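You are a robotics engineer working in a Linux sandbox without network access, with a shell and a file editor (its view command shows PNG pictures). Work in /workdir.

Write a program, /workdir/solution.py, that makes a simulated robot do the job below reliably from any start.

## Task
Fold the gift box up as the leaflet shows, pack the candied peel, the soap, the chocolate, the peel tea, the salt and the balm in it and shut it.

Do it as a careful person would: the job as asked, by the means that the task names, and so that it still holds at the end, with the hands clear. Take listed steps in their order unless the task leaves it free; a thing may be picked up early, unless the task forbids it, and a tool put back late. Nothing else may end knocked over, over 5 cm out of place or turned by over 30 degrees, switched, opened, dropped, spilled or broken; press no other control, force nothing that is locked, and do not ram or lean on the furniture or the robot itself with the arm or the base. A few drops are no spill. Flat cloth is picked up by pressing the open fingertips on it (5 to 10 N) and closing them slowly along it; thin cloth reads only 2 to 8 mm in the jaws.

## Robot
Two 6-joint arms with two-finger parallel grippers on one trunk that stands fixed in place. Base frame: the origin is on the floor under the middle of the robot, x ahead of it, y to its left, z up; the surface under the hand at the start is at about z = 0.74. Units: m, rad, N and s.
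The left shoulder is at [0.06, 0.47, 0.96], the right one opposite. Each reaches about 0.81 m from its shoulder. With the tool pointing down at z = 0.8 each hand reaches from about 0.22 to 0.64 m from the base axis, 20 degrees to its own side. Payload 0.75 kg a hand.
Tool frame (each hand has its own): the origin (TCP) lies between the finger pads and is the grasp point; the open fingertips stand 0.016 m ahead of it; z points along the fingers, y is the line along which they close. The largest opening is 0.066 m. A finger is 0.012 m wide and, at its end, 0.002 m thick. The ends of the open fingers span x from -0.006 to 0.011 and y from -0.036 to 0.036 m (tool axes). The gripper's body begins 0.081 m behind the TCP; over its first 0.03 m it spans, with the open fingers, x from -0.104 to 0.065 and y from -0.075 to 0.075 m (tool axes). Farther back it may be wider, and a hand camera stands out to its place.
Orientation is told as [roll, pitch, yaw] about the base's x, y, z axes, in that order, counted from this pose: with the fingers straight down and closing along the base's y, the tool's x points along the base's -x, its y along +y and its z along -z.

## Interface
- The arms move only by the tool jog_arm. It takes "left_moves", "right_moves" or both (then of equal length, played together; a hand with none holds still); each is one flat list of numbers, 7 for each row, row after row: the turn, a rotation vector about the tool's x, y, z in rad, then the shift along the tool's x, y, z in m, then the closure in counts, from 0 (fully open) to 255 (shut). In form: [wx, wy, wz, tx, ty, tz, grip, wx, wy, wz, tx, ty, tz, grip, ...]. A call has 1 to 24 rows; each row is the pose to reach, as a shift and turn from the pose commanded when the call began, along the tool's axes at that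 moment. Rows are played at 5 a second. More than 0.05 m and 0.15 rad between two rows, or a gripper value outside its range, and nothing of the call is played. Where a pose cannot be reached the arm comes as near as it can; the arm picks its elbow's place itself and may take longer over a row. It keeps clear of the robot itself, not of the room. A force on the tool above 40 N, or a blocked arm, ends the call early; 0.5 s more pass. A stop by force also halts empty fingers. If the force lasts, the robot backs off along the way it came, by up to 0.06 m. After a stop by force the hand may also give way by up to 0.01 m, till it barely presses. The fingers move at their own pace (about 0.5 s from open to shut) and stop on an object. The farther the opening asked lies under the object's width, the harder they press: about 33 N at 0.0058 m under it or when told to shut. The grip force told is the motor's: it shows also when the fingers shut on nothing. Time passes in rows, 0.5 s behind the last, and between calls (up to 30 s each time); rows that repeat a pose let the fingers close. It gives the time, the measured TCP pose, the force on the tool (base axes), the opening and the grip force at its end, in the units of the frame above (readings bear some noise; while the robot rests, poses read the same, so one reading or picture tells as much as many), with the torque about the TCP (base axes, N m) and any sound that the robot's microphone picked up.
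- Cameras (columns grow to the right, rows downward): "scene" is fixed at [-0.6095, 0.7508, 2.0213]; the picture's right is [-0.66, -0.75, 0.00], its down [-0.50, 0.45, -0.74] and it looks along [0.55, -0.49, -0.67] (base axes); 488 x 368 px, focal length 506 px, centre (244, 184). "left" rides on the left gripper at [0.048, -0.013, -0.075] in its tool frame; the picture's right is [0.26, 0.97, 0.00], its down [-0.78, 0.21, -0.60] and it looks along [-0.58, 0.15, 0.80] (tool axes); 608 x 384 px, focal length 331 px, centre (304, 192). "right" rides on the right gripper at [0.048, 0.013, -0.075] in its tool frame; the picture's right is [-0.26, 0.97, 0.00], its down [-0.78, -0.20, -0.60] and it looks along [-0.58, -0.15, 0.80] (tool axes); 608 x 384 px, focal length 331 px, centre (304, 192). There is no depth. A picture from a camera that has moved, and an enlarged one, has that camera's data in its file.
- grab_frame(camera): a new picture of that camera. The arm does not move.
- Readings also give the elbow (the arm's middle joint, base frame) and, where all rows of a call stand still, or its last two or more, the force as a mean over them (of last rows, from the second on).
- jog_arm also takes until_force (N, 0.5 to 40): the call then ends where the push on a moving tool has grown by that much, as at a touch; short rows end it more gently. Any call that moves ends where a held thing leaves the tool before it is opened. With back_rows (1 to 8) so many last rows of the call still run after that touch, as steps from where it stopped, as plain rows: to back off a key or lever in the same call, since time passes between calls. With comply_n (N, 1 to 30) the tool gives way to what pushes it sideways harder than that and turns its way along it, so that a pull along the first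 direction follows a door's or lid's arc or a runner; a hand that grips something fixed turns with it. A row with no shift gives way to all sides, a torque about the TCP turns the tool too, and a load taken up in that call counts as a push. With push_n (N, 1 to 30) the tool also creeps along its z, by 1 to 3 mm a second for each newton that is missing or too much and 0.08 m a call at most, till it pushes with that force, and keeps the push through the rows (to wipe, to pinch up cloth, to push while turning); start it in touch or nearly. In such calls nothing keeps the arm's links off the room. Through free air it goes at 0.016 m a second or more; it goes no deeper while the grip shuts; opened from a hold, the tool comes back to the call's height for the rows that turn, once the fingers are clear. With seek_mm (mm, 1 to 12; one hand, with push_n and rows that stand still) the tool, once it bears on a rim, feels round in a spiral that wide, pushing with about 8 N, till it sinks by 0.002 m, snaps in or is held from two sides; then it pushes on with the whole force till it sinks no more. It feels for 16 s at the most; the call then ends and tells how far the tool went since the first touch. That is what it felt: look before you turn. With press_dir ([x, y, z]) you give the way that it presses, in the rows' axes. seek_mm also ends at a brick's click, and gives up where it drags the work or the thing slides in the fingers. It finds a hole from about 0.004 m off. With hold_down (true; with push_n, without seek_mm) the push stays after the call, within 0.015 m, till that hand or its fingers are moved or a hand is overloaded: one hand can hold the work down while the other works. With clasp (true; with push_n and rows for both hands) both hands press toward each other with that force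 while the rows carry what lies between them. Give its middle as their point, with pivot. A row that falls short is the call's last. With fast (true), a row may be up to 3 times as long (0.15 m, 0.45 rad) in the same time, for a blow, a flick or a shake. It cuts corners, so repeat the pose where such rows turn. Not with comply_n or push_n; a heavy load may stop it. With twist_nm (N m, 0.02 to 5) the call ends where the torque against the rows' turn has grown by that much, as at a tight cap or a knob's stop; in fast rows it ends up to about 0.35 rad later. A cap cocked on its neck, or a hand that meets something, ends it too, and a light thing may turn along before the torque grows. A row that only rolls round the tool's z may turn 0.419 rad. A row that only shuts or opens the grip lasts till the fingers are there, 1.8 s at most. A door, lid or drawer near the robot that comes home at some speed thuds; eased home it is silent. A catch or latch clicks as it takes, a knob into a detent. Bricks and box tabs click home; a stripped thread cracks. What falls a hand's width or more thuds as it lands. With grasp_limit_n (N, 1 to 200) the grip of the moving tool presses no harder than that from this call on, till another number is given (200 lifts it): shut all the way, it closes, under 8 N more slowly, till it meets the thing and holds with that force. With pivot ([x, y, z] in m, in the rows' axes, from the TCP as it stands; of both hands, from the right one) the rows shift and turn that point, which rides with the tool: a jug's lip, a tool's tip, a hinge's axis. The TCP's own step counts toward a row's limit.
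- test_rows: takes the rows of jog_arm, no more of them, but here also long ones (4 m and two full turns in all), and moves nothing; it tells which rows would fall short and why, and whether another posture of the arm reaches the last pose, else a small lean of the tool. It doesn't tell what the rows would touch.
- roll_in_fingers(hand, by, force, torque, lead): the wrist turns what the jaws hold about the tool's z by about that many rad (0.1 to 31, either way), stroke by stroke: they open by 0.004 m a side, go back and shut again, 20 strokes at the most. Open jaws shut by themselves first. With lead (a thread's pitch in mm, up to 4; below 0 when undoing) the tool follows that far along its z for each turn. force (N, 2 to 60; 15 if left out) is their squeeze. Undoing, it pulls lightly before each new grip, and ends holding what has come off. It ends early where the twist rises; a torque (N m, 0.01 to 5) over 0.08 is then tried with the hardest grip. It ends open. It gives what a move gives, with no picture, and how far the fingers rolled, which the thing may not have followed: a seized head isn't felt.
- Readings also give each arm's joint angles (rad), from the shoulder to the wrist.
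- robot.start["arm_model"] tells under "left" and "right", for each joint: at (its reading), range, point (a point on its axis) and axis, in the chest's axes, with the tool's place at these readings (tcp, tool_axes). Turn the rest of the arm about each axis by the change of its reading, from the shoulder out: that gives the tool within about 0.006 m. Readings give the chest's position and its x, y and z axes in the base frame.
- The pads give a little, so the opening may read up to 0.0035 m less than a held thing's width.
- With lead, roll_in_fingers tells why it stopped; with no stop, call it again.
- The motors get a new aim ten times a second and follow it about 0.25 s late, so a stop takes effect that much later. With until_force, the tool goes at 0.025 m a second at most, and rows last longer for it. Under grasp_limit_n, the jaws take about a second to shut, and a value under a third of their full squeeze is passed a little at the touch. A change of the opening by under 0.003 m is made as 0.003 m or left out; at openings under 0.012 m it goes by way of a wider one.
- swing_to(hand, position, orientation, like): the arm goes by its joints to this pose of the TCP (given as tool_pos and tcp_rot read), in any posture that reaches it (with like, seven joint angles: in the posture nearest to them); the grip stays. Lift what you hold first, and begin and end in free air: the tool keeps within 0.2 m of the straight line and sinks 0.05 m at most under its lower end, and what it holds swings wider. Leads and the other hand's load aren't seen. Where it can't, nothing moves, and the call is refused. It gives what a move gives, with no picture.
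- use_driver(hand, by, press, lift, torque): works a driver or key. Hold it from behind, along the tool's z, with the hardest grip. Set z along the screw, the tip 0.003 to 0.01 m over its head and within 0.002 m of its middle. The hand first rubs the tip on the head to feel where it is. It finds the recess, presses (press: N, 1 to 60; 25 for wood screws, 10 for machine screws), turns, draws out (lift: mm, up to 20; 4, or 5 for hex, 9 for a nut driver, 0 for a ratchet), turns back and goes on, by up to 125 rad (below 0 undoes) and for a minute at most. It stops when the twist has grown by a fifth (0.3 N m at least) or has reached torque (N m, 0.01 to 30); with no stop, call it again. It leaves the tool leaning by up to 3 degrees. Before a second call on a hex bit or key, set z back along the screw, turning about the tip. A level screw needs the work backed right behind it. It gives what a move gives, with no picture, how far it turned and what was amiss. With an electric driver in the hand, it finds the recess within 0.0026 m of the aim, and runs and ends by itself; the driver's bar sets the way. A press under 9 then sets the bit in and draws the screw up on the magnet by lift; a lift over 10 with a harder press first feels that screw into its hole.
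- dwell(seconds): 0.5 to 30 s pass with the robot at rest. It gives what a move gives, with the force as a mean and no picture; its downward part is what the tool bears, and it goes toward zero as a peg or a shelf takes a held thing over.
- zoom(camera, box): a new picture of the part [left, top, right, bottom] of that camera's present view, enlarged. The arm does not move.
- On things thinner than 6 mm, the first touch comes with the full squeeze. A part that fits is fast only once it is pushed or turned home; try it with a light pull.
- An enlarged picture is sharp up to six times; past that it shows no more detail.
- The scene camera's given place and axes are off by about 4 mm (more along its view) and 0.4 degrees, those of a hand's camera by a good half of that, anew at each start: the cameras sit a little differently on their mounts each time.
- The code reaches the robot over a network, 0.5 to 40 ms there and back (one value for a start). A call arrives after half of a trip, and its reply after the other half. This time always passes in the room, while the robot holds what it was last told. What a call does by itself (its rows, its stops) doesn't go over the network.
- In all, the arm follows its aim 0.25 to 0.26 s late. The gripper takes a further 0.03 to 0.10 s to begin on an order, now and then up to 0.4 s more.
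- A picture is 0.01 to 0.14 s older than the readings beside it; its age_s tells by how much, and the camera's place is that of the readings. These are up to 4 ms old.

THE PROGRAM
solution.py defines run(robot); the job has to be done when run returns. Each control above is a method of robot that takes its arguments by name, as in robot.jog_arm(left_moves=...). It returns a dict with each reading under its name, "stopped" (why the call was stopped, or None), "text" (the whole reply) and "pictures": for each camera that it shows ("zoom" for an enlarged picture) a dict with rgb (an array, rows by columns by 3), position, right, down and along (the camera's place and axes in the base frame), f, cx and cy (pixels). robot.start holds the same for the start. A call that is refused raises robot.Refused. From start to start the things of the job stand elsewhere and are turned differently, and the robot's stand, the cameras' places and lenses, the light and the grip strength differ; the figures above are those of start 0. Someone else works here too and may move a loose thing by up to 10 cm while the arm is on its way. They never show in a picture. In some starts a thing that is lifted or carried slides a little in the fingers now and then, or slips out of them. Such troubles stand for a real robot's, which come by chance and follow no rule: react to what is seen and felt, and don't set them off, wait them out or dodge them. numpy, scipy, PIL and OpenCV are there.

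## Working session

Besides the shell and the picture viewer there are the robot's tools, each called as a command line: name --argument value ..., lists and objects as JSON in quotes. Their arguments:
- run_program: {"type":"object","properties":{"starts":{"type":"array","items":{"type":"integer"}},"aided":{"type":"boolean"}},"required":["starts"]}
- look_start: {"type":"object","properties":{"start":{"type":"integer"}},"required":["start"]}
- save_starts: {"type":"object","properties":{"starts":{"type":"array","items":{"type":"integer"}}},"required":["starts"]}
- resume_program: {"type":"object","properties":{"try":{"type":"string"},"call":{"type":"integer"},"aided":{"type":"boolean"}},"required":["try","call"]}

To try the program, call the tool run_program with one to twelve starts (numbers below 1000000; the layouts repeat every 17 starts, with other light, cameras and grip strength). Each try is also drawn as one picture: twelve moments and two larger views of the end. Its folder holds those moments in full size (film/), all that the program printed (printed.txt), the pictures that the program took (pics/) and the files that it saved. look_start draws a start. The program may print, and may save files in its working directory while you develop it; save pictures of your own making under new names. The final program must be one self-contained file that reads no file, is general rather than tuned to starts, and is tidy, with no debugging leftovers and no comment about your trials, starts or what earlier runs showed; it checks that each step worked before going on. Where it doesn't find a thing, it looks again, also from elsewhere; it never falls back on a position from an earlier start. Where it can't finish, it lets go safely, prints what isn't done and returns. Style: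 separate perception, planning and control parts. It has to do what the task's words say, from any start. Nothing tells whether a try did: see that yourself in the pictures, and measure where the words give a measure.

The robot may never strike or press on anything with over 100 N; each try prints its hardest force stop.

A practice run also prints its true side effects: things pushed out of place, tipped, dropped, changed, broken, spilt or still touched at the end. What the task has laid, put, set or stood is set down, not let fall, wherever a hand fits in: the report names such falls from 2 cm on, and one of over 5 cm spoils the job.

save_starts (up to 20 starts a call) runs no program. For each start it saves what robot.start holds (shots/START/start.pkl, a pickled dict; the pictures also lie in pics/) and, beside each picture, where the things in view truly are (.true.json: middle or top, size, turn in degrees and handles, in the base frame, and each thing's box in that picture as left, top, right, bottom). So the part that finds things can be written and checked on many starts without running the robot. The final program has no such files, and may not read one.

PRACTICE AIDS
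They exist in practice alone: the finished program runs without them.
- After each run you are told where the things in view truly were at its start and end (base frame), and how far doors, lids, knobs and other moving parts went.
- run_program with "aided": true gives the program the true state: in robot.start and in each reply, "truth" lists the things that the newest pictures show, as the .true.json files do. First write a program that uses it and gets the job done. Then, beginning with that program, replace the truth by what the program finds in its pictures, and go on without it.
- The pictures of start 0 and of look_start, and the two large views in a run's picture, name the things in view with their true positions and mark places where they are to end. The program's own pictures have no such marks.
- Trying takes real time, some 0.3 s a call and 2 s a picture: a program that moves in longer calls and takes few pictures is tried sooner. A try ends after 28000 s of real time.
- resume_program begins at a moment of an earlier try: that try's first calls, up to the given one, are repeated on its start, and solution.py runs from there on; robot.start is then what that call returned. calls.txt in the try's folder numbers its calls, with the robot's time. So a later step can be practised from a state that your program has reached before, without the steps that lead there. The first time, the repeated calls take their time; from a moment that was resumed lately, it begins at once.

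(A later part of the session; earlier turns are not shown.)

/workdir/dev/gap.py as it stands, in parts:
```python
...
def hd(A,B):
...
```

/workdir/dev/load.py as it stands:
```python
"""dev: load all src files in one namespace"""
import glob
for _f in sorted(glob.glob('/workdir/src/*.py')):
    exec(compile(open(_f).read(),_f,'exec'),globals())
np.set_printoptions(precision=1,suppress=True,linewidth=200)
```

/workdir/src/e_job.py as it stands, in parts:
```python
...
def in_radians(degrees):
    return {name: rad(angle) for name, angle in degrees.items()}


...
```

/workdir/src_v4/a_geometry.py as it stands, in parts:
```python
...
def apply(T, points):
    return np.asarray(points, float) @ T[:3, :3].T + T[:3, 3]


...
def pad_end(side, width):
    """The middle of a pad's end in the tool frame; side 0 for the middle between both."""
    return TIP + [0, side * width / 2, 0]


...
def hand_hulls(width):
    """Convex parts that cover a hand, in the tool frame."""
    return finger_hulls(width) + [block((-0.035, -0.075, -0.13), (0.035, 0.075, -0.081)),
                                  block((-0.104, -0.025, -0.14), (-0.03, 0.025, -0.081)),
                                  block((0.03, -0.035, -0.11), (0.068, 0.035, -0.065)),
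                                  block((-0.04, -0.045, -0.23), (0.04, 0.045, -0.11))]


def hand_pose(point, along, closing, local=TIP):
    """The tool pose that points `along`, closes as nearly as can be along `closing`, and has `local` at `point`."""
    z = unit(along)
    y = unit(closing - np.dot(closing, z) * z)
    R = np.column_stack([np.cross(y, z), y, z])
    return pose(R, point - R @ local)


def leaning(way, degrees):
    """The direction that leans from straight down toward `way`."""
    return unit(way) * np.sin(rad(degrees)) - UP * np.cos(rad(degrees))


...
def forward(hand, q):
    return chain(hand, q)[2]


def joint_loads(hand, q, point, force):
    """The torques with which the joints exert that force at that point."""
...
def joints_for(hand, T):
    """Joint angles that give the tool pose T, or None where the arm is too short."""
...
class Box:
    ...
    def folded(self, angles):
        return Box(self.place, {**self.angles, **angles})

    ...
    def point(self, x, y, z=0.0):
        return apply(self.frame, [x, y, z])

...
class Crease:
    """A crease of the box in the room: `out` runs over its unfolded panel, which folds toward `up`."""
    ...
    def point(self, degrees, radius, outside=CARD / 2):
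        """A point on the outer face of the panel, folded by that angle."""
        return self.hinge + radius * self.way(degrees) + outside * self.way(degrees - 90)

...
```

```bash
cd /workdir && cat dev/use.sh && cat dev/lg.sh && cat dev/dv.py | head -220 && cat dev/build.py
```

```text
#!/bin/bash
# use.sh "<args of stages after robot>"
cat > /workdir/solution.py <<F
import sys; sys.path.insert(0,'/workdir/dev')
from dv import *
def run(robot):
    stages(robot,$1)
F
#!/bin/bash
# lg.sh [run dir pattern] : compact log
d=$(ls -d /workdir/runs/${1:-*} | tail -1); sed -E 's/ +/ /g; s/\[ /[/g; s/ \]/]/g; s/box \[([0-9.]+), ([-0-9.]+), [0-9.]+\]/@\1,\2/' $d/log.txt | { if [ -n "$2" ]; then sed -E "s/ ($2)=[-0-9.]+//g"; else cat; fi; } | cut -c1-230
from load import *
import pickle,os,json
from PIL import Image
class Rec:
    """counts calls, keeps last truth"""
    keep=False
    def __init__(s,robot): s._r=robot; s.n=0; s.start=robot.start; s.Refused=robot.Refused; s.truth=robot.start.get('truth'); s.log=[]
    def __getattr__(s,k):
        f=getattr(s._r,k)
        def g(**kw):
            s.n+=1; r=f(**kw)
            if r.get('truth'):
                new={t['name']:t for t in r['truth']}
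                if s.keep and s.truth: new={**{t['name']:t for t in s.truth},**new}
                s.truth=list(new.values())
            if r.get('stopped'): log('  STOP',s.n,r['stopped'][:90],show='left the tool' not in r['stopped'])
            for key in r:
                if k in ('jog_arm','swing_to') and not re.match(r'(clock|left_|right_|chest|heard|stopped|stops so|truth|text|pictures|\w+ joints allow)',key): log('  TEXT',s.n,key[:40],str(r[key])[:150],show=True)
            if r.get('heard'): log('  SOUND',s.n,r['heard'],show=True)
            return r
        return g
SHORT={'right side':'RS','left side':'LS','right back ear':'RBE','left back ear':'LBE','right front ear':'RFE','left front ear':'LFE','front wall':'FW','wall top':'WT','inner wall':'IW','back wall':'BW','lid':'LID','right lid wing':'RW','left lid wing':'LW','lid flap':'FLAP'}
LONG={v:k for k,v in SHORT.items()}
def tr(robot,allp=False):
    if not robot.truth: return ''
    d={t['name']:t for t in robot.truth}; b=d.get('gift box')
    o=f"box {b['centre']} y{b['yaw']:.0f} t{b['tilt']} " if b else ''
    return o+' '.join(f"{SHORT[n]}={d['gift box '+n]['now']:g}" for n in SHORT if 'gift box '+n in d and (allp or abs(d['gift box '+n]['now'])>0.6))
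def ckpt(name,robot,state):
    import copy
    B=state['B']; r=B.robot; B.robot=None; rep=B.reply; B.reply={k:v for k,v in rep.items() if k!='pictures'}
    pickle.dump((robot.n,state),open(name+'.pkl','wb')); B.robot=r; print('CKPT',name,robot.n)
def resume(path,robot):
    n,state=pickle.load(open('/workdir/runs/'+path+'.pkl','rb')); robot.n=n; state['B'].robot=robot
    for a in state['B'].arms.values(): a.__dict__.setdefault('adrift',False); a.__dict__.setdefault('cast',0.0); a.__dict__.setdefault('wanted',a.ordered)
    return state
def snap(robot,P,half=0.1):
    c=pickle.load(open('/workdir/dev/scene_cam.pkl','rb')) if 'pictures' not in robot.start or 'scene' not in robot.start['pictures'] else robot.start['pictures']['scene']
    q=np.asarray(P)-c['position']; d=q@c['along']; u=c['cx']+c['f']*q@c['right']/d; v=c['cy']+c['f']*q@c['down']/d; w=c['f']*half/d
    robot.zoom(camera='scene',box=[int(max(u-w,0)),int(max(v-.75*w,0)),int(min(u+w,488)),int(min(v+.75*w,368))])
def setcam(i):
    c=pickle.load(open(f'/workdir/shots/{i}/start.pkl','rb'))['pictures']['scene']; pickle.dump(c,open('/workdir/dev/scene_cam.pkl','wb'))

def overlay(view,box,name=None):
    im=view.rgb.copy(); im[view.hidden>0]=im[view.hidden>0]//2+np.uint8([0,0,60])
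    for n,F in box.frames().items():
        Q=in_front(apply(inverse(view.camera)@F,OUTLINES[n]))
        if len(Q)>2: cv2.polylines(im,[np.round(np.clip(view.pixels(Q),-3e4,3e4)*16).astype(np.int32)],True,(0,255,0),1,cv2.LINE_AA,4)
    if name: Image.fromarray(im).save(name+'.png')
    return im
def bs(box): return f"({box.place[0]*1000:.1f},{box.place[1]*1000:.1f},{np.degrees(box.place[2]):.1f}) "+' '.join(f"{SHORT[n]}={np.degrees(a):.0f}" for n,a in box.angles.items() if abs(a)>0.02)
LOG=[]
def log(*a,show=False):
    t=' '.join(map(str,a)); open('log.txt','a').write(t+'\n')
    if t.startswith('FAILED'): print(t)
class DevJob(Job):
    verbose=False; watch=None; both=False; show=False
    def note(s,text):
        r=s.body.robot
        if text.startswith(' '):
            A=' '.join(f"{h[0].upper()} w={a.width*1000:.1f} sq={a.squeeze:.0f} F={np.linalg.norm(a.force):.0f} e={(a.tool[:3,3]-a.goal[:3,3])*1000}" for h,a in s.arms.items() if a.tool[2,3]<0.93)
            t=''
            if s.verbose:
                r.grab_frame(camera=s.watch or 'scene')
                if s.both: r.keep=True; [r.grab_frame(camera=c) for c in ('left','right','scene') if c!=(s.watch or 'scene')]; r.keep=False
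                t=tr(r)
            log(f"[{r.n}] {text}: {A} | {t}",show=s.show); return
        log(f"[{r.n}] {text}: {bs(s.box)} sh={getattr(s,'sh',0):.2f} | {tr(r)}",show=s.show or 'MISS' in text)
    def note_fit(s,v,box,ag):
        r=s.body.robot; s.sh=ag.share(); overlay(v,box,f'ov{r.n:04d}')
        if s.sh<0.75: log(f'[{r.n}] POOR FIT {s.sh:.2f} {bs(box)}',show=True)
    def note_gift(s,gift,seen):
        r=s.body.robot; T={t['name']:t for t in r.truth or []}; t=T.get(gift.name)
        log(f"[{r.n}] glance {gift.name} far={gift.foot[:2]*1000} near={seen.foot[:2]*1000 if seen else None} true={t and t['centre']}")
_look=Body.look
def _saving_look(s,hand):
    v=_look(s,hand); r=s.robot
    if isinstance(r,Rec) and r.n>50: pickle.dump(dict(view=v.__dict__|dict(warmth=None,tint=None,hidden=v.hidden>0),truth=r.truth),open(f'view{r.n:04d}.pkl','wb'))
    return v
Body.look=_saving_look
def load_view(path):
    d=pickle.load(open(path,'rb')); v=View.__new__(View); v.__dict__.update(d['view']); v.hidden=v.hidden.astype(np.float32)
    v.balance(getattr(v,'cast',0.0))
    return v,d['truth']
def save(name,J):
    B=J.body; r=B.robot; B.robot=None; B.reply={k:v for k,v in B.reply.items() if k!='pictures'}
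    pickle.dump((r.n,dict(B=B,box=J.box,firm=J.firm)),open(name+'.pkl','wb')); B.robot=r; log('CKPT',name,r.n,tr(r),show=True)
def again(path,robot):
    robot=Rec(robot); S=resume(path,robot); S['B'].__dict__.setdefault('clicks',0); J=DevJob(S['B']); J.box=S['box']; J.firm=S.get('firm',()); return J
STAGES=['get_bearings','fold_sides','square_sides','fold_ears','fold_front','crease_lid','raise_back_wall','pack','shut']
def stages(robot,after=None,last='shut',**opts):
    J=again(after,robot) if after else DevJob(Body(Rec(robot))); J.__dict__.update(opts)
    first=STAGES.index(after.split('/')[1])+1 if after else 0
    try:
        for n in STAGES[first:STAGES.index(last)+1]:
            if 'loud' in opts: J.verbose=n in opts['loud']
            getattr(J,n)(); save(n,J)
    except (Failed,robot.Refused) as why: log('FAILED',J.body.robot.n,why,show=True)
    return J

_play=Body.play
def _watched_play(s,plan):
    ok=_play(s,plan); r=s.robot
    if isinstance(r,Rec):
        for h in plan:
            a=s.arms[h]; d=a.q-a.aim
            open('track.txt','a').write(f"{r.n} {h[0]} q={np.round(a.aim,2).tolist()} d={np.round(d*1000).astype(int).tolist()} e={np.round((a.tool[:3,3]-a.goal[:3,3])*1000,1).tolist()} F={np.round(a.force).astype(int).tolist()} push={np.round(a.push).astype(int).tolist()} w={a.width*1000:.1f} | \n")
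    return ok
Body.play=_watched_play

def load_pic(png):
    d=json.load(open(png[:-4]+'.json')); d={k:(np.array(v) if isinstance(v,list) else v) for k,v in d.items()}; d['rgb']=np.array(Image.open(png).convert('RGB')); return d
def adopt(run,robot,n,box,firm=()):
    """state for resuming a run of the built file"""
    import glob
    robot=Rec(robot); robot.n=n; r=dict(robot.dwell(seconds=0.5)); r['pictures']={h:robot.grab_frame(camera=h)['pictures'][h] for h in HANDS}; robot.start=r
    J=DevJob(Body(robot)); f=f'/workdir/runs/{run}/cal.pkl'
    if os.path.exists(f): cal=pickle.load(open(f,'rb'))
    else:
        fs=sorted(glob.glob(f'/workdir/runs/{run}/pics/*.png'),key=lambda f:int(os.path.basename(f).split('_')[0])); fs=[x for x in fs if not os.path.basename(x).startswith('000')][:14]
        views=[]; cal={}
        for h in HANDS:
            a=J.arms[h]; vs=[View(load_pic(x),h,a.told_mount,OPEN,a.errors) for x in fs if h in os.path.basename(x)]
            cal[h]=colour_cast(vs); [v.balance(cal[h]) for v in vs]; views+=vs
        cal['e']={h:e.values for h,e in calibrate_on_blank(views)[0].items()}
        with suppress(OSError): pickle.dump(cal,open(f,'wb'))
    for h in HANDS: J.arms[h].cast=cal[h]; J.arms[h].errors=ArmErrors(h,cal['e'][h]); J.arms[h].grip=J.arms[h].width if J.arms[h].width>0.002 else 0.0; J.arms[h].lift=0.0022
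    J.box=box; J.firm=firm; return J
def mk(x,y,yaw=0,**a): return Box([x,y,rad(yaw)],{LONG[k]:rad(v) for k,v in a.items()})
import glob,re,ast,subprocess
s='\n'.join(open(f).read() for f in sorted(glob.glob('/workdir/src/*.py')))
s=s.replace('    def note(self, text):\n        pass\n\n','')
s=re.sub(r'^ *self\.note(_fit|_gift)?\(.*\n','',s,flags=re.M)
s=s.replace('except Missed as why:','except Missed:')
ast.parse(s); assert 'note' not in s
open('/workdir/solution.py','w').write(s)
print(len(s.splitlines()),'lines; long:',[i+1 for i,l in enumerate(s.splitlines()) if len(l)>120])
```

```bash
cd /workdir && ls runs | tail -30 && grep CKPT runs/095_start20[25]/log.txt runs/095_start210/log.txt | cut -c1-150; cat dev/gap.py; cat dev/an_g2.py
```

```text
088_start106
088_start110
089_start107
089_start108
089_start109
089_start110
089_start111
089_start112
089_start113
089_start114
090_start200
090_start201
091_start200
091_start202
092_start200
093_start200
093_start202
093_start203
093_start204
094_start203
095_start202
095_start205
095_start206
095_start207
095_start208
095_start209
095_start210
095_start211
096_start205
097_start205
runs/095_start202/log.txt:CKPT get_bearings 50 box [0.409, 0.053, 0.741] y-34 t0 
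runs/095_start202/log.txt:CKPT fold_sides 269 box [0.341, 0.206, 0.742] y3 t0 RS=70.6 RBE=-1.2 LBE=-0.9 RFE=-1.2
runs/095_start202/log.txt:CKPT square_sides 331 box [0.364, 0.208, 0.742] y-1 t0 RS=89.9 LS=86.7 LBE=-9.2 RFE=-20 LFE=-9.1
runs/095_start202/log.txt:CKPT fold_ears 425 box [0.359, 0.211, 0.742] y1 t0 RS=89 LS=87.4 RBE=86.7 LBE=87.4 RFE=86.8 LFE=87
runs/095_start205/log.txt:CKPT get_bearings 50 box [0.421, 0.021, 0.741] y11 t0 
runs/095_start205/log.txt:CKPT fold_sides 273 box [0.368, 0.199, 0.742] y2 t0 RS=80.8 LBE=-0.8
runs/095_start205/log.txt:CKPT square_sides 318 box [0.368, 0.199, 0.742] y2 t0 RS=89.9 LS=89.3 LBE=-17 RFE=-19.4 LFE=-16.9
runs/095_start205/log.txt:CKPT fold_ears 405 box [0.367, 0.201, 0.742] y3 t0 RS=88.5 LS=89.6 RBE=86.8 LBE=87.1 RFE=86.7 LFE=86.8 FW=-0.9
runs/095_start210/log.txt:CKPT get_bearings 50 box [0.462, 0.044, 0.741] y3 t0 
runs/095_start210/log.txt:CKPT fold_sides 269 box [0.369, 0.201, 0.742] y1 t0 RS=79.3 LS=77.1 RBE=-1.2 RFE=-1.2
runs/095_start210/log.txt:CKPT square_sides 331 box [0.363, 0.213, 0.742] y0 t0 RS=89.6 LS=87.7 LBE=-12 RFE=-18 LFE=-11.8
runs/095_start210/log.txt:CKPT fold_ears 423 box [0.363, 0.215, 0.742] y0 t0 RS=89 LS=88.4 RBE=87.4 LBE=87.7 RFE=86.1 LFE=86.2 FW=-0.9
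from load import *
from scipy.optimize import minimize
def hd(A,B):
    # distance between convex hulls via separating direction search
    best=-9
    rng=np.random.default_rng(0); D=rng.normal(size=(3000,3)); D/=np.linalg.norm(D,axis=1)[:,None]
    s=(A@D.T).min(0)-(B@D.T).max(0); d=D[s.argmax()]
    for sc in (0.1,0.03,0.01):
        D=d+sc*rng.normal(size=(500,3)); D/=np.linalg.norm(D,axis=1)[:,None]
        s=(A@D.T).min(0)-(B@D.T).max(0); d=D[s.argmax()]
    return s.max()
PN=['f+','f-','rail','motor','cam','wrist']
def gaps(TL,wl,TR,wr):
    o=[(hd(apply(TL,a),apply(TR,b)),PN[i],PN[j]) for i,a in enumerate(hand_hulls(wl)) for j,b in enumerate(hand_hulls(wr))]
    return ' '.join(f"{d*1000:.0f}:{a}/{b}" for d,a,b in sorted(o)[:3])
if __name__=='__main__':
  for ql,qr in (([1.02,0.54,1.65,0.51,0.53,-0.68],[0.88,1.01,0.81,-0.04,1.31,0.77]),([1.09,0.61,1.53,0.36,0.55,-0.67],[0.89,0.94,0.97,-0.01,1.22,0.8]),([1.1, 0.66, 1.53, 0.39, 0.51, -0.7],[0.89,0.94,0.97,-0.01,1.22,0.8])):
    ql,qr=vec(*ql),vec(*qr)
    print(gaps(forward('left',ql),0,forward('right',qr),0.01),'|',gaps(forward('left',ql-sag('left',ql)),0,forward('right',qr-sag('right',qr)),0.01))
    np.set_printoptions(precision=3); print(forward('left',ql)[:3]); print(forward('right',qr)[:3])
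from dv import *
np.set_printoptions(precision=2)
rows,neg=pickle.load(open('/tmp/g.pkl','rb'))
print(len({r[0].split('/')[0].split('_')[1] for r in rows}),'starts')
def hsv(f): return cv2.cvtColor(np.float32([f]),cv2.COLOR_RGB2HSV)[0]
im=np.full((500,1100,3),255,np.uint8); col=dict(zip(GIFTS,[(255,140,0),(200,200,0),(90,40,20),(0,160,0),(0,0,255),(255,0,120)]))
def dot(h,c):
    x=int(((h[0]+40)%360)*4.5)
    if x<500: cv2.circle(im,(x,int(500-h[2]*450)),2,c,-1); cv2.circle(im,(550+int(h[1]*500),int(500-h[2]*450)),2,c,-1)
for k,kind in GIFTS.items():
    X=[];miss=[]
    for f,n,d,cs in rows:
        if n!=k: continue
        cs=[c for c in cs if 14<c[4]<26 and abs(c[3]/1000-kind.length)<0.006]
        if not cs: miss.append(f); continue
        c=min(cs,key=lambda c:abs(c[4]-19.5)+abs(c[3]-kind.length*1000)); h=hsv(c[1]); hm=hsv([c[1].mean(0)])[0]; dot(hm,col[k])
        X.append([np.degrees(wrap(rad(hm[0]-kind.hue)))+kind.hue,hm[1],hm[2],c[3],c[4],abs(c[1][0]-c[1][1]).max(),c[1].mean(0)[2]])
    X=np.array(X); print(k,len(X),'miss',len(miss),miss[:4])
    for j,nm in enumerate(['hue','sat','val','len','wid','dflank']): print('    ',nm,np.percentile(X[:,j],[0,1,10,50,90,99,100]))
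N=[(f,c) for f,c in neg if 14<c[4]<26 and 40<c[3]<56 and abs(c[1][0]-c[1][1]).max()<0.15]
print(len(N))
for f,c in N:
    hm=hsv([c[1].mean(0)])[0]; dot(hm,(0,0,0))
print([(f,np.round(c[0][:2],2).tolist(),np.round(hsv([c[1].mean(0)])[0].astype(float),2).tolist()) for f,c in N[::max(len(N)//14,1)]])
Image.fromarray(im).save('/workdir/m.png')
```

```bash
cd /workdir && cat > dev/an_tabs.py <<'E'
from dv import *
from gap import hd
class A: pass
def marg(px,fx,wx,lean=31,lx=-0.078,yaw=0):
    import load
    box=Box([px,0.025,rad(yaw)]).folded(in_radians(dict(zip(FRONT,(90,60,120)))))
    inward=box.way(0,1)
    tip=Crease(box,'front wall',fx).point(90,0.033); span=Crease(box,'inner wall',fx).point(120,0.026)-tip
    l=np.clip(np.degrees(np.arctan2(span@UP,span@inward)),-3,52); gap=0.01
    TR=hand_pose(tip,leaning(inward,l),inward,pad_end(-1,gap))
    TL=hand_pose(box.point(lx,RIDGE_Y,RIDGE_Z),leaning(box.way(wx,-1),lean),box.way(1,0))
    ql,qr=joints_for('left',TL),joints_for('right',TR)
    give=joint_loads('left',ql,apply(TL,TIP),-32*UP)/STIFFNESS
    OL=forward('left',ql-sag('left',ql)+give); OL0=forward('left',ql-sag('left',ql)); OR=forward('right',qr-sag('right',qr))
    g=min(hd(apply(O,a),apply(OR,b)) for O in (OL,OL0) for a in hand_hulls(0) for b in hand_hulls(0.01))
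    P=apply(OL,np.vstack(hand_hulls(0))); lim=np.interp(P[:,2],(0.84,0.877,0.90,0.915),(0.165,0.155,0.14,0.0))
    return f"gap {g*1000:.0f} body {(P[:,0]-lim).min()*1000:.0f} qr1 {qr[1]:.2f} qr2 {qr[2]:.2f} ql4 {ql[4]:.2f}"
for px in (0.343,0.355,0.367):
  for fx in (0.06,0.07):
    for wx in (0,0.2,0.3,0.55):
        print(px,fx,wx,marg(px,fx,wx))
for lean in (31,36,42):
    for wx in (0,0.1,0.2): print('lean',lean,wx,marg(0.355,0.06,wx,lean))
E
cd dev && python3 an_tabs.py; cd ..; dev/lg.sh 095_start205 'RBE|LBE|RFE|LFE' | sed -n '/CKPT fold_ears/,$p' | head -50
```

```text
0.343 0.06 0 gap -1 body 16 qr1 0.90 qr2 1.04 ql4 0.48
0.343 0.06 0.2 gap 10 body 6 qr1 0.90 qr2 1.04 ql4 0.39
0.343 0.06 0.3 gap 15 body 2 qr1 0.90 qr2 1.04 ql4 0.36
0.343 0.06 0.55 gap 27 body -9 qr1 0.90 qr2 1.04 ql4 0.37
0.343 0.07 0 gap 9 body 16 qr1 0.93 qr2 0.99 ql4 0.48
0.343 0.07 0.2 gap 20 body 6 qr1 0.93 qr2 0.99 ql4 0.39
0.343 0.07 0.3 gap 25 body 2 qr1 0.93 qr2 0.99 ql4 0.36
0.343 0.07 0.55 gap 36 body -9 qr1 0.93 qr2 0.99 ql4 0.37
0.355 0.06 0 gap -1 body 28 qr1 0.93 qr2 0.98 ql4 0.50
0.355 0.06 0.2 gap 9 body 17 qr1 0.93 qr2 0.98 ql4 0.41
0.355 0.06 0.3 gap 15 body 13 qr1 0.93 qr2 0.98 ql4 0.38
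0.355 0.06 0.55 gap 26 body 2 qr1 0.93 qr2 0.98 ql4 0.38
0.355 0.07 0 gap 9 body 28 qr1 0.96 qr2 0.92 ql4 0.50
0.355 0.07 0.2 gap 19 body 17 qr1 0.96 qr2 0.92 ql4 0.41
0.355 0.07 0.3 gap 25 body 13 qr1 0.96 qr2 0.92 ql4 0.38
0.355 0.07 0.55 gap 36 body 2 qr1 0.96 qr2 0.92 ql4 0.38
0.367 0.06 0 gap -1 body 40 qr1 0.97 qr2 0.91 ql4 0.52
0.367 0.06 0.2 gap 9 body 29 qr1 0.97 qr2 0.91 ql4 0.42
0.367 0.06 0.3 gap 14 body 25 qr1 0.97 qr2 0.91 ql4 0.39
0.367 0.06 0.55 gap 26 body 14 qr1 0.97 qr2 0.91 ql4 0.39
0.367 0.07 0 gap 9 body 40 qr1 1.00 qr2 0.85 ql4 0.52
0.367 0.07 0.2 gap 19 body 29 qr1 1.00 qr2 0.85 ql4 0.42
0.367 0.07 0.3 gap 24 body 25 qr1 1.00 qr2 0.85 ql4 0.39
0.367 0.07 0.55 gap 36 body 14 qr1 1.00 qr2 0.85 ql4 0.39
lean 31 0 gap -1 body 28 qr1 0.93 qr2 0.98 ql4 0.50
lean 31 0.1 gap 4 body 22 qr1 0.93 qr2 0.98 ql4 0.45
lean 31 0.2 gap 9 body 17 qr1 0.93 qr2 0.98 ql4 0.41
lean 36 0 gap -1 body 27 qr1 0.93 qr2 0.98 ql4 0.42
lean 36 0.1 gap 5 body 21 qr1 0.93 qr2 0.98 ql4 0.34
lean 36 0.2 gap 11 body 15 qr1 0.93 qr2 0.98 ql4 0.28
lean 42 0 gap -1 body 28 qr1 0.93 qr2 0.98 ql4 0.37
lean 42 0.1 gap 6 body 21 qr1 0.93 qr2 0.98 ql4 0.27
lean 42 0.2 gap 13 body 13 qr1 0.93 qr2 0.98 ql4 0.18
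CKPT fold_ears 405 @0.367,0.201 y3 t0 RS=88.5 LS=89.6 FW=-0.9
[421] level -2.6 rise 0.44: L w=55.4 sq=0 F=20 e=[-0.2 0.5 0.6] | 
[422] touch: L w=52.8 sq=12 F=23 e=[0.1 -0.3 0.6] | 
[424] paused: L w=52.2 sq=10 F=20 e=[-1.4 1.2 0.3] | 
[426] held 44 back 3.0 grip 44.6: L w=50.2 sq=11 F=19 e=[-1.3 0.6 -0.4] | 
[432] inner wall force 21: (365.2,215.4,3.1) RS=90 LS=90 IW=18 sh=0.88 | @0.368,0.211 y2 t0 RS=88.5 LS=89.6 IW=17.9
[439] touch: L w=62.4 sq=7 F=19 e=[-0.5 -0.5 0.7] | 
[441] held 70 back 13.3 grip 47.5: L w=50.6 sq=6 F=17 e=[-2.4 -1.5 -0.6] | 
[447] inner wall force 21: (364.7,220.5,2.3) RS=90 LS=91 IW=32 sh=0.88 | @0.367,0.216 y2 t0 RS=88.5 LS=89.6 IW=33.4
[454] touch: L w=55.2 sq=2 F=15 e=[-0.3 3.1 0.6] | 
[456] held 93 back 19.8 grip 37.7: L w=34.8 sq=0 F=23 e=[-0. 3.2 -2.8] | 
[462] inner wall force 21: (365.2,220.7,2.2) RS=90 LS=92 IW=55 sh=0.86 | @0.367,0.217 y2 t0 RS=88.5 LS=89.6 WT=1.2 IW=54.8
[473] gripped: L w=2.2 sq=15 F=3 e=[-1.4 0.3 2.4] | 
[486] front held: (353.8,25.3,0.1) RS=89 LS=90 IW=56 sh=1.00 | @0.354,0.022 y-1 t0 RS=88.5 LS=90
[499] gripped: L w=0.0 sq=3 F=21 e=[0.4 -0.2 -0.3] R w=2.0 sq=24 F=4 e=[-1.3 1.6 -1.4] | 
[505] raised: L w=0.0 sq=3 F=20 e=[1.2 -0.9 0.4] R w=2.0 sq=24 F=8 e=[-3.9 0.5 -3.9] | 
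[511] front raised: (355.5,24.4,0.4) RS=89 LS=89 FW=38 IW=49 sh=0.99 | @0.356,0.021 y0 t0 RS=88.3 LS=89.2 IW=50.4
[516] ready: L w=0.0 sq=3 F=18 e=[1.2 -1. -0.1] R w=66.0 sq=0 F=8 e=[0. -0.4 -0.2] | 
[517] up [355.5 27.8 7.1]: L w=0.0 sq=3 F=20 e=[2.1 -0.4 -0.3] R w=66.0 sq=0 F=19 e=[1.3 -0.7 2.8] | 
[519] formed [8 80]: L w=0.0 sq=3 F=21 e=[3.1 0.8 -0.2] R w=41.8 sq=2 F=6 e=[-2. 1.8 -0.9] | 
 STOP 520 stopped in row 8 (right hand): the held thing left the tool; the commanded pose is now the
[521] formed [13 105]: L w=0.0 sq=3 F=21 e=[3.3 0.7 -0.2] R w=32.0 sq=3 F=15 e=[-0.6 2. 1.1] | 
[522] formed [25 120]: L w=0.0 sq=3 F=21 e=[3.4 0.7 -0.3] R w=22.4 sq=5 F=16 e=[-0.5 2.6 1.1] | 
[523] formed [60 120]: L w=0.0 sq=3 F=21 e=[3.4 0.7 -0.2] R w=13.2 sq=20 F=16 e=[-0.1 4.4 2.4] | 
[525] squeezed: L w=0.0 sq=3 F=21 e=[3.5 0.6 -0.2] R w=12.2 sq=17 F=18 e=[-0.3 4. 2.3] | 
[531] seen: L w=65.6 sq=0 F=8 e=[0. 0.6 1.4] R w=11.2 sq=15 F=12 e=[-0. 0.5 0.4] | 
[540] squeeze 30 push 15: L w=0.0 sq=3 F=19 e=[1.2 -1.3 1.3] R w=8.0 sq=24 F=2 e=[1.6 2.2 0.6] | 
 TEXT 542 left hand out of reach, approached as fa row 1 (row 1: the arm would meet the robot's body; short by 0.017 m and 0.035 rad)
[542] MISSED the left hand met something: (359.1,28.1,1.7) RS=90 LS=90 FW=93 WT=40 IW=128 sh=0.93 | @0.362,0.027 y1 t0 RS=89.3 LS=89.6 FW=90.5 WT=60 IW=119.5
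[554] front: (360.0,39.5,2.6) RS=90 LS=90 FW=53 WT=34 IW=72 sh=0.88 | @0.362,0.034 y2 t0 LS=88.7 FW=52 WT=33.6 IW=73.4
[560] gripped: L w=2.2 sq=15 F=5 e=[-0.7 0.7 -0.9] | 
[573] front held: (355.7,22.2,0.6) RS=90 LS=90 FW=53 WT=34 IW=73 sh=0.90 | @0.356,0.02 y0 t0 RS=89.3 LS=89.8 WT=33.6 IW=73.3
[577] ready: L w=0.0 sq=5 F=21 e=[0.8 -1.1 0.2] R w=66.0 sq=0 F=8 e=[0.1 -0.5 -0.1] | 
[578] up [355.7 25.8 10.5]: L w=0.0 sq=4 F=21 e=[0.9 -1. 0.2] R w=66.0 sq=0 F=18 e=[3.3 -0.3 3.5] | 
[580] formed [8 80]: L w=0.0 sq=5 F=23 e=[1.2 -0.7 0.2] R w=43.2 sq=0 F=14 e=[16.1 0.3 23.9] | 
[581] formed [13 105]: L w=0.0 sq=5 F=22 e=[1.2 -0.6 0.2] R w=31.2 sq=0 F=22 e=[16.1 0.4 23.2] | 
[582] formed [25 120]: L w=0.0 sq=4 F=23 e=[1.3 -0.5 0.1] R w=22.0 sq=1 F=24 e=[16.6 1.1 23.3] | 
[583] formed [60 120]: L w=0.0 sq=5 F=23 e=[1.2 -0.6 0.2] R w=13.0 sq=11 F=20 e=[16.5 4. 25.3] | 
[585] squeezed: L w=0.0 sq=4 F=22 e=[1.4 -0.3 0.2] R w=0.0 sq=18 F=20 e=[17.1 4. 27.8] | 
[585] MISSED the front wall is not between the fingers: (355.7,25.8,0.6) RS=90 LS=90 FW=53 WT=34 IW=73 sh=0.90 | @0.357,0.021 y1 t0 RS=89.9 FW=91.1 WT=55.2 IW=56.1
[594] front: (356.8,24.4,0.8) RS=90 LS=91 FW=55 WT=32 IW=70 sh=0.89 | @0.358,0.02 y1 t0 RS=90 LS=89.8 WT=33.8 IW=70.7
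[600] front held: (358.3,21.1,1.4) RS=91 LS=91 FW=54 WT=33 IW=72 sh=0.95 | @0.359,0.019 y1 t0 RS=90 LS=89.8 WT=33.8 IW=70.7
[604] ready: L w=0.0 sq=4 F=19 e=[1.4 -0.8 0.1] R w=66.0 sq=0 F=9 e=[-0.4 -0.3 -0.1] | 
[605] up [358.2 25.4 23.6]: L w=0.0 sq=4 F=23 e=[1.8 -0.4 -0.1] R w=66.0 sq=0 F=20 e=[-1.3 0.3 2.8] | 
[607] formed [8 80]: L w=0.0 sq=4 F=23 e=[2.7 0.7 0.1] R w=43.4 sq=1 F=8 e=[-3.3 -0.4 -5.3] | 
[608] formed [13 105]: L w=0.0 sq=4 F=22 e=[2.7 0.7 0.1] R w=30.8 sq=2 F=13 e=[-3.2 1.1 -2.5] | 
[609] formed [25 120]: L w=0.0 sq=4 F=21 e=[2.7 0.7 0.1] R w=22.0 sq=4 F=15 e=[-2.9 2. -1.7] | 
[610] formed [60 120]: L w=0.0 sq=4 F=22 e=[2.8 0.8 0.1] R w=10.6 sq=9 F=20 e=[-2.4 2.8 -0.9] | 
[612] squeezed: L w=0.0 sq=4 F=22 e=[2.9 0.8 0.1] R w=8.4 sq=18 F=19 e=[-2.2 2. -1.1] | 
[617] seen: L w=65.6 sq=0 F=9 e=[0.9 0.7 0.9] R w=8.4 sq=17 F=5 e=[-0. 0. 0.1] | 
```

```bash
cd /workdir && dev/lg.sh 095_start208 'RBE|LBE|RFE|LFE|RS|LS|FW|WT|IW' | sed -n '/CKPT fold_front/,$p' | head -40; awk '$1>=590 && $1<=612' runs/095_start208/track.txt | sed -E 's/ d=\[[^]]*\]//' | cut -c1-170
```

```text
CKPT fold_front 576 @0.36,0.031 y2 t0
 STOP 600 stopped in row 1 (left hand): the force on the tool passed its limit at 40 N (the readings
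[601] MISSED the left hand met something: (422.0,35.8,2.3) sh=0.98 | @0.421,0.038 y3 t0
[608] left lid wing force 14: (421.6,37.0,2.2) LW=2 sh=0.99 | @0.421,0.038 y3 t0
 STOP 621 stopped in row 2 (left hand): the force on the tool passed its limit at 40 N (the readings
[622] MISSED the left hand met something: (421.6,37.0,2.2) LW=2 sh=0.99 | @0.421,0.038 y3 t0
[629] left lid wing force 11: (421.7,37.0,2.2) LW=1 sh=0.98 | @0.421,0.038 y3 t0
[647] level -1.9 rise 0.47: L w=61.2 sq=1 F=21 e=[3.8 1. 1.7] | 
[648] touch: L w=58.2 sq=10 F=23 e=[1.3 -0.3 1.1] | 
[650] paused: L w=49.6 sq=0 F=13 e=[2.7 -0.3 -0.6] | 
[652] held 54 back 14.2 grip 46.6: L w=45.7 sq=0 F=13 e=[1.7 -0.4 -2.7] | 
[658] left lid wing force 8: (422.8,37.1,1.8) LW=9 sh=1.00 | @0.422,0.038 y2 t0 LW=2.8
[675] level -2.2 rise 0.72: L w=60.0 sq=0 F=23 e=[-0.4 0.8 1.4] | 
[676] touch: L w=54.1 sq=11 F=12 e=[0.5 -0.3 1.] | 
[678] paused: L w=52.0 sq=6 F=15 e=[-0.2 -0.6 -0.1] | 
 STOP 679 stopped in row 17 (left hand): the held thing left the tool; the commanded pose is now the
[681] held 53 back 13.0 grip 45.8: L w=44.2 sq=0 F=15 e=[-3.5 -1.3 -3.] | 
[688] left lid wing force 8: (426.8,34.7,1.0) LW=22 sh=1.00 | @0.426,0.036 y1 t0 LW=18.8
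[696] touch: L w=62.2 sq=8 F=21 e=[0.2 -0.1 1.1] | 
[698] held 84 back 20.7 grip 41.5: L w=45.4 sq=5 F=18 e=[-2.9 -0.5 0.1] | 
[704] left lid wing force 8: (431.2,31.5,0.3) LW=45 sh=1.00 | @0.43,0.033 y1 t0 LW=42.3
[712] touch: L w=57.6 sq=1 F=21 e=[2.6 -0.3 0.9] | 
[713] rolled: L w=29.5 sq=0 F=11 e=[-0.1 -0.5 -1.8] | 
[716] held 165 back 32.3 grip 7.2: L w=5.7 sq=0 F=17 e=[-5.2 -0.5 -1.5] | 
[722] left lid wing force 8: (443.6,25.7,-3.7) LW=74 sh=0.94 | @0.442,0.027 y-3 t0 LW=72.9
[728] touch: L w=40.0 sq=0 F=14 e=[2.9 -0.6 1.1] | 
[729] rolled: L w=27.9 sq=0 F=11 e=[1.5 -0.6 -1.8] | 
[732] held 165 back 32.3 grip 7.2: L w=7.3 sq=12 F=23 e=[-5.3 -0.1 0.2] | 
[738] left lid wing force 8: (452.0,20.5,-5.1) LW=86 sh=0.96 | @0.45,0.022 y-5 t0 LW=86.9
[739] MISSED the left hand cannot reach [0.6 0.2 0.9]: (452.0,20.5,-5.1) LW=86 sh=0.96 | @0.45,0.022 y-5 t0 LW=86.9
[742] right lid wing force 17: (452.8,18.7,-5.2) RW=-3 LW=86 sh=0.85 | @0.45,0.022 y-5 t0 LW=86.9
[743] MISSED the left hand cannot reach [0.6 0.2 0.9]: (452.8,18.7,-5.2) RW=-3 LW=86 sh=0.85 | @0.45,0.022 y-5 t0 LW=86.9
[746] right lid wing force 14: (452.6,18.4,-5.3) RW=-4 LW=86 sh=0.84 | @0.45,0.022 y-5 t0 LW=86.9
[747] MISSED the left hand cannot reach [0.6 0.2 0.9]: (452.6,18.4,-5.3) RW=-4 LW=86 sh=0.84 | @0.45,0.022 y-5 t0 LW=86.9
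[750] right lid wing force 11: (452.4,18.4,-5.3) RW=-4 LW=86 sh=0.83 | @0.45,0.022 y-5 t0 LW=86.9
[751] MISSED the left hand cannot reach [0.6 0.2 0.9]: (452.4,18.4,-5.3) RW=-4 LW=86 sh=0.83 | @0.45,0.022 y-5 t0 LW=86.9
[754] right lid wing force 11: (452.5,18.4,-5.3) RW=-4 LW=86 sh=0.78 | @0.45,0.022 y-5 t0 LW=86.9
[755] MISSED the left hand cannot reach [0.6 0.2 0.9]: (452.5,18.4,-5.3) RW=-4 LW=86 sh=0.78 | @0.45,0.022 y-5 t0 LW=86.9
[758] POOR FIT 0.74 (452.6,18.3,-5.3) RW=-4 LW=86
[761] POOR FIT 0.75 (452.5,16.4,-5.2) RW=-3 LW=86
593 l q=[0.76, 0.06, 2.23, -0.08, 0.8, -0.72] e=[5.1, -0.1, 0.5] F=[4, -5, -2] push=[0, 0, 0] w=61.8 | 
594 l q=[0.76, 0.17, 2.27, -0.1, 0.66, -0.69] e=[3.3, 2.2, -1.5] F=[2, 0, 2] push=[0, 0, 0] w=61.8 | 
595 l q=[0.77, 0.17, 2.27, -0.1, 0.66, -0.68] e=[2.6, 1.4, -0.7] F=[6, -3, -4] push=[0, 0, 0] w=61.8 | 
596 l q=[0.76, 0.34, 2.29, -0.14, 0.47, -0.64] e=[-0.3, 0.2, -0.4] F=[0, 0, 2] push=[0, 0, 0] w=61.8 | 
597 l q=[0.76, 0.36, 2.29, -0.15, 0.46, -0.63] e=[-0.3, 0.2, 1.3] F=[-2, 0, 18] push=[0, 0, -3] w=61.9 | 
598 l q=[0.74, 0.36, 2.27, -0.15, 0.46, -0.65] e=[-6.6, -0.6, 0.8] F=[-13, 8, 26] push=[0, 0, -3] w=62.8 | 
599 l q=[0.73, 0.37, 2.26, -0.14, 0.47, -0.67] e=[-11.3, -1.1, 0.7] F=[-15, 6, 24] push=[0, 0, -3] w=63.4 | 
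601 l q=[0.76, 0.37, 2.26, -0.12, 0.51, -0.69] e=[0.2, 0.0, -0.2] F=[0, 0, 6] push=[0, 0, 0] w=61.3 | 
602 l q=[0.76, 0.37, 2.26, -0.12, 0.51, -0.69] e=[1.6, 0.2, 0.2] F=[2, 0, 1] push=[0, 0, 0] w=65.8 | 
603 l q=[0.76, 0.24, 2.26, -0.09, 0.64, -0.72] e=[2.5, -0.3, 0.6] F=[-2, 1, -5] push=[0, 0, 0] w=66.0 | 
604 l q=[0.76, 0.08, 2.21, -0.06, 0.85, -0.75] e=[1.3, 0.1, 1.9] F=[0, 0, -5] push=[0, 0, 0] w=66.0 | 
606 l q=[0.67, 0.01, 2.05, -0.01, 1.14, -1.12] e=[-0.3, -1.5, 3.9] F=[-2, 0, -4] push=[0, 0, 0] w=66.0 | 
610 l q=[0.75, 0.06, 2.24, -0.08, 0.8, -0.73] e=[0.8, 1.8, -1.7] F=[2, -1, 2] push=[0, 0, 0] w=61.9 | 
611 l q=[0.75, 0.17, 2.27, -0.1, 0.65, -0.7] e=[-1.5, 1.3, -2.6] F=[2, 0, 2] push=[0, 0, 0] w=61.9 | 
612 l q=[0.75, 0.17, 2.27, -0.09, 0.66, -0.7] e=[-1.2, 0.8, -2.7] F=[-1, 2, -2] push=[0, 0, 0] w=61.9 | 
```

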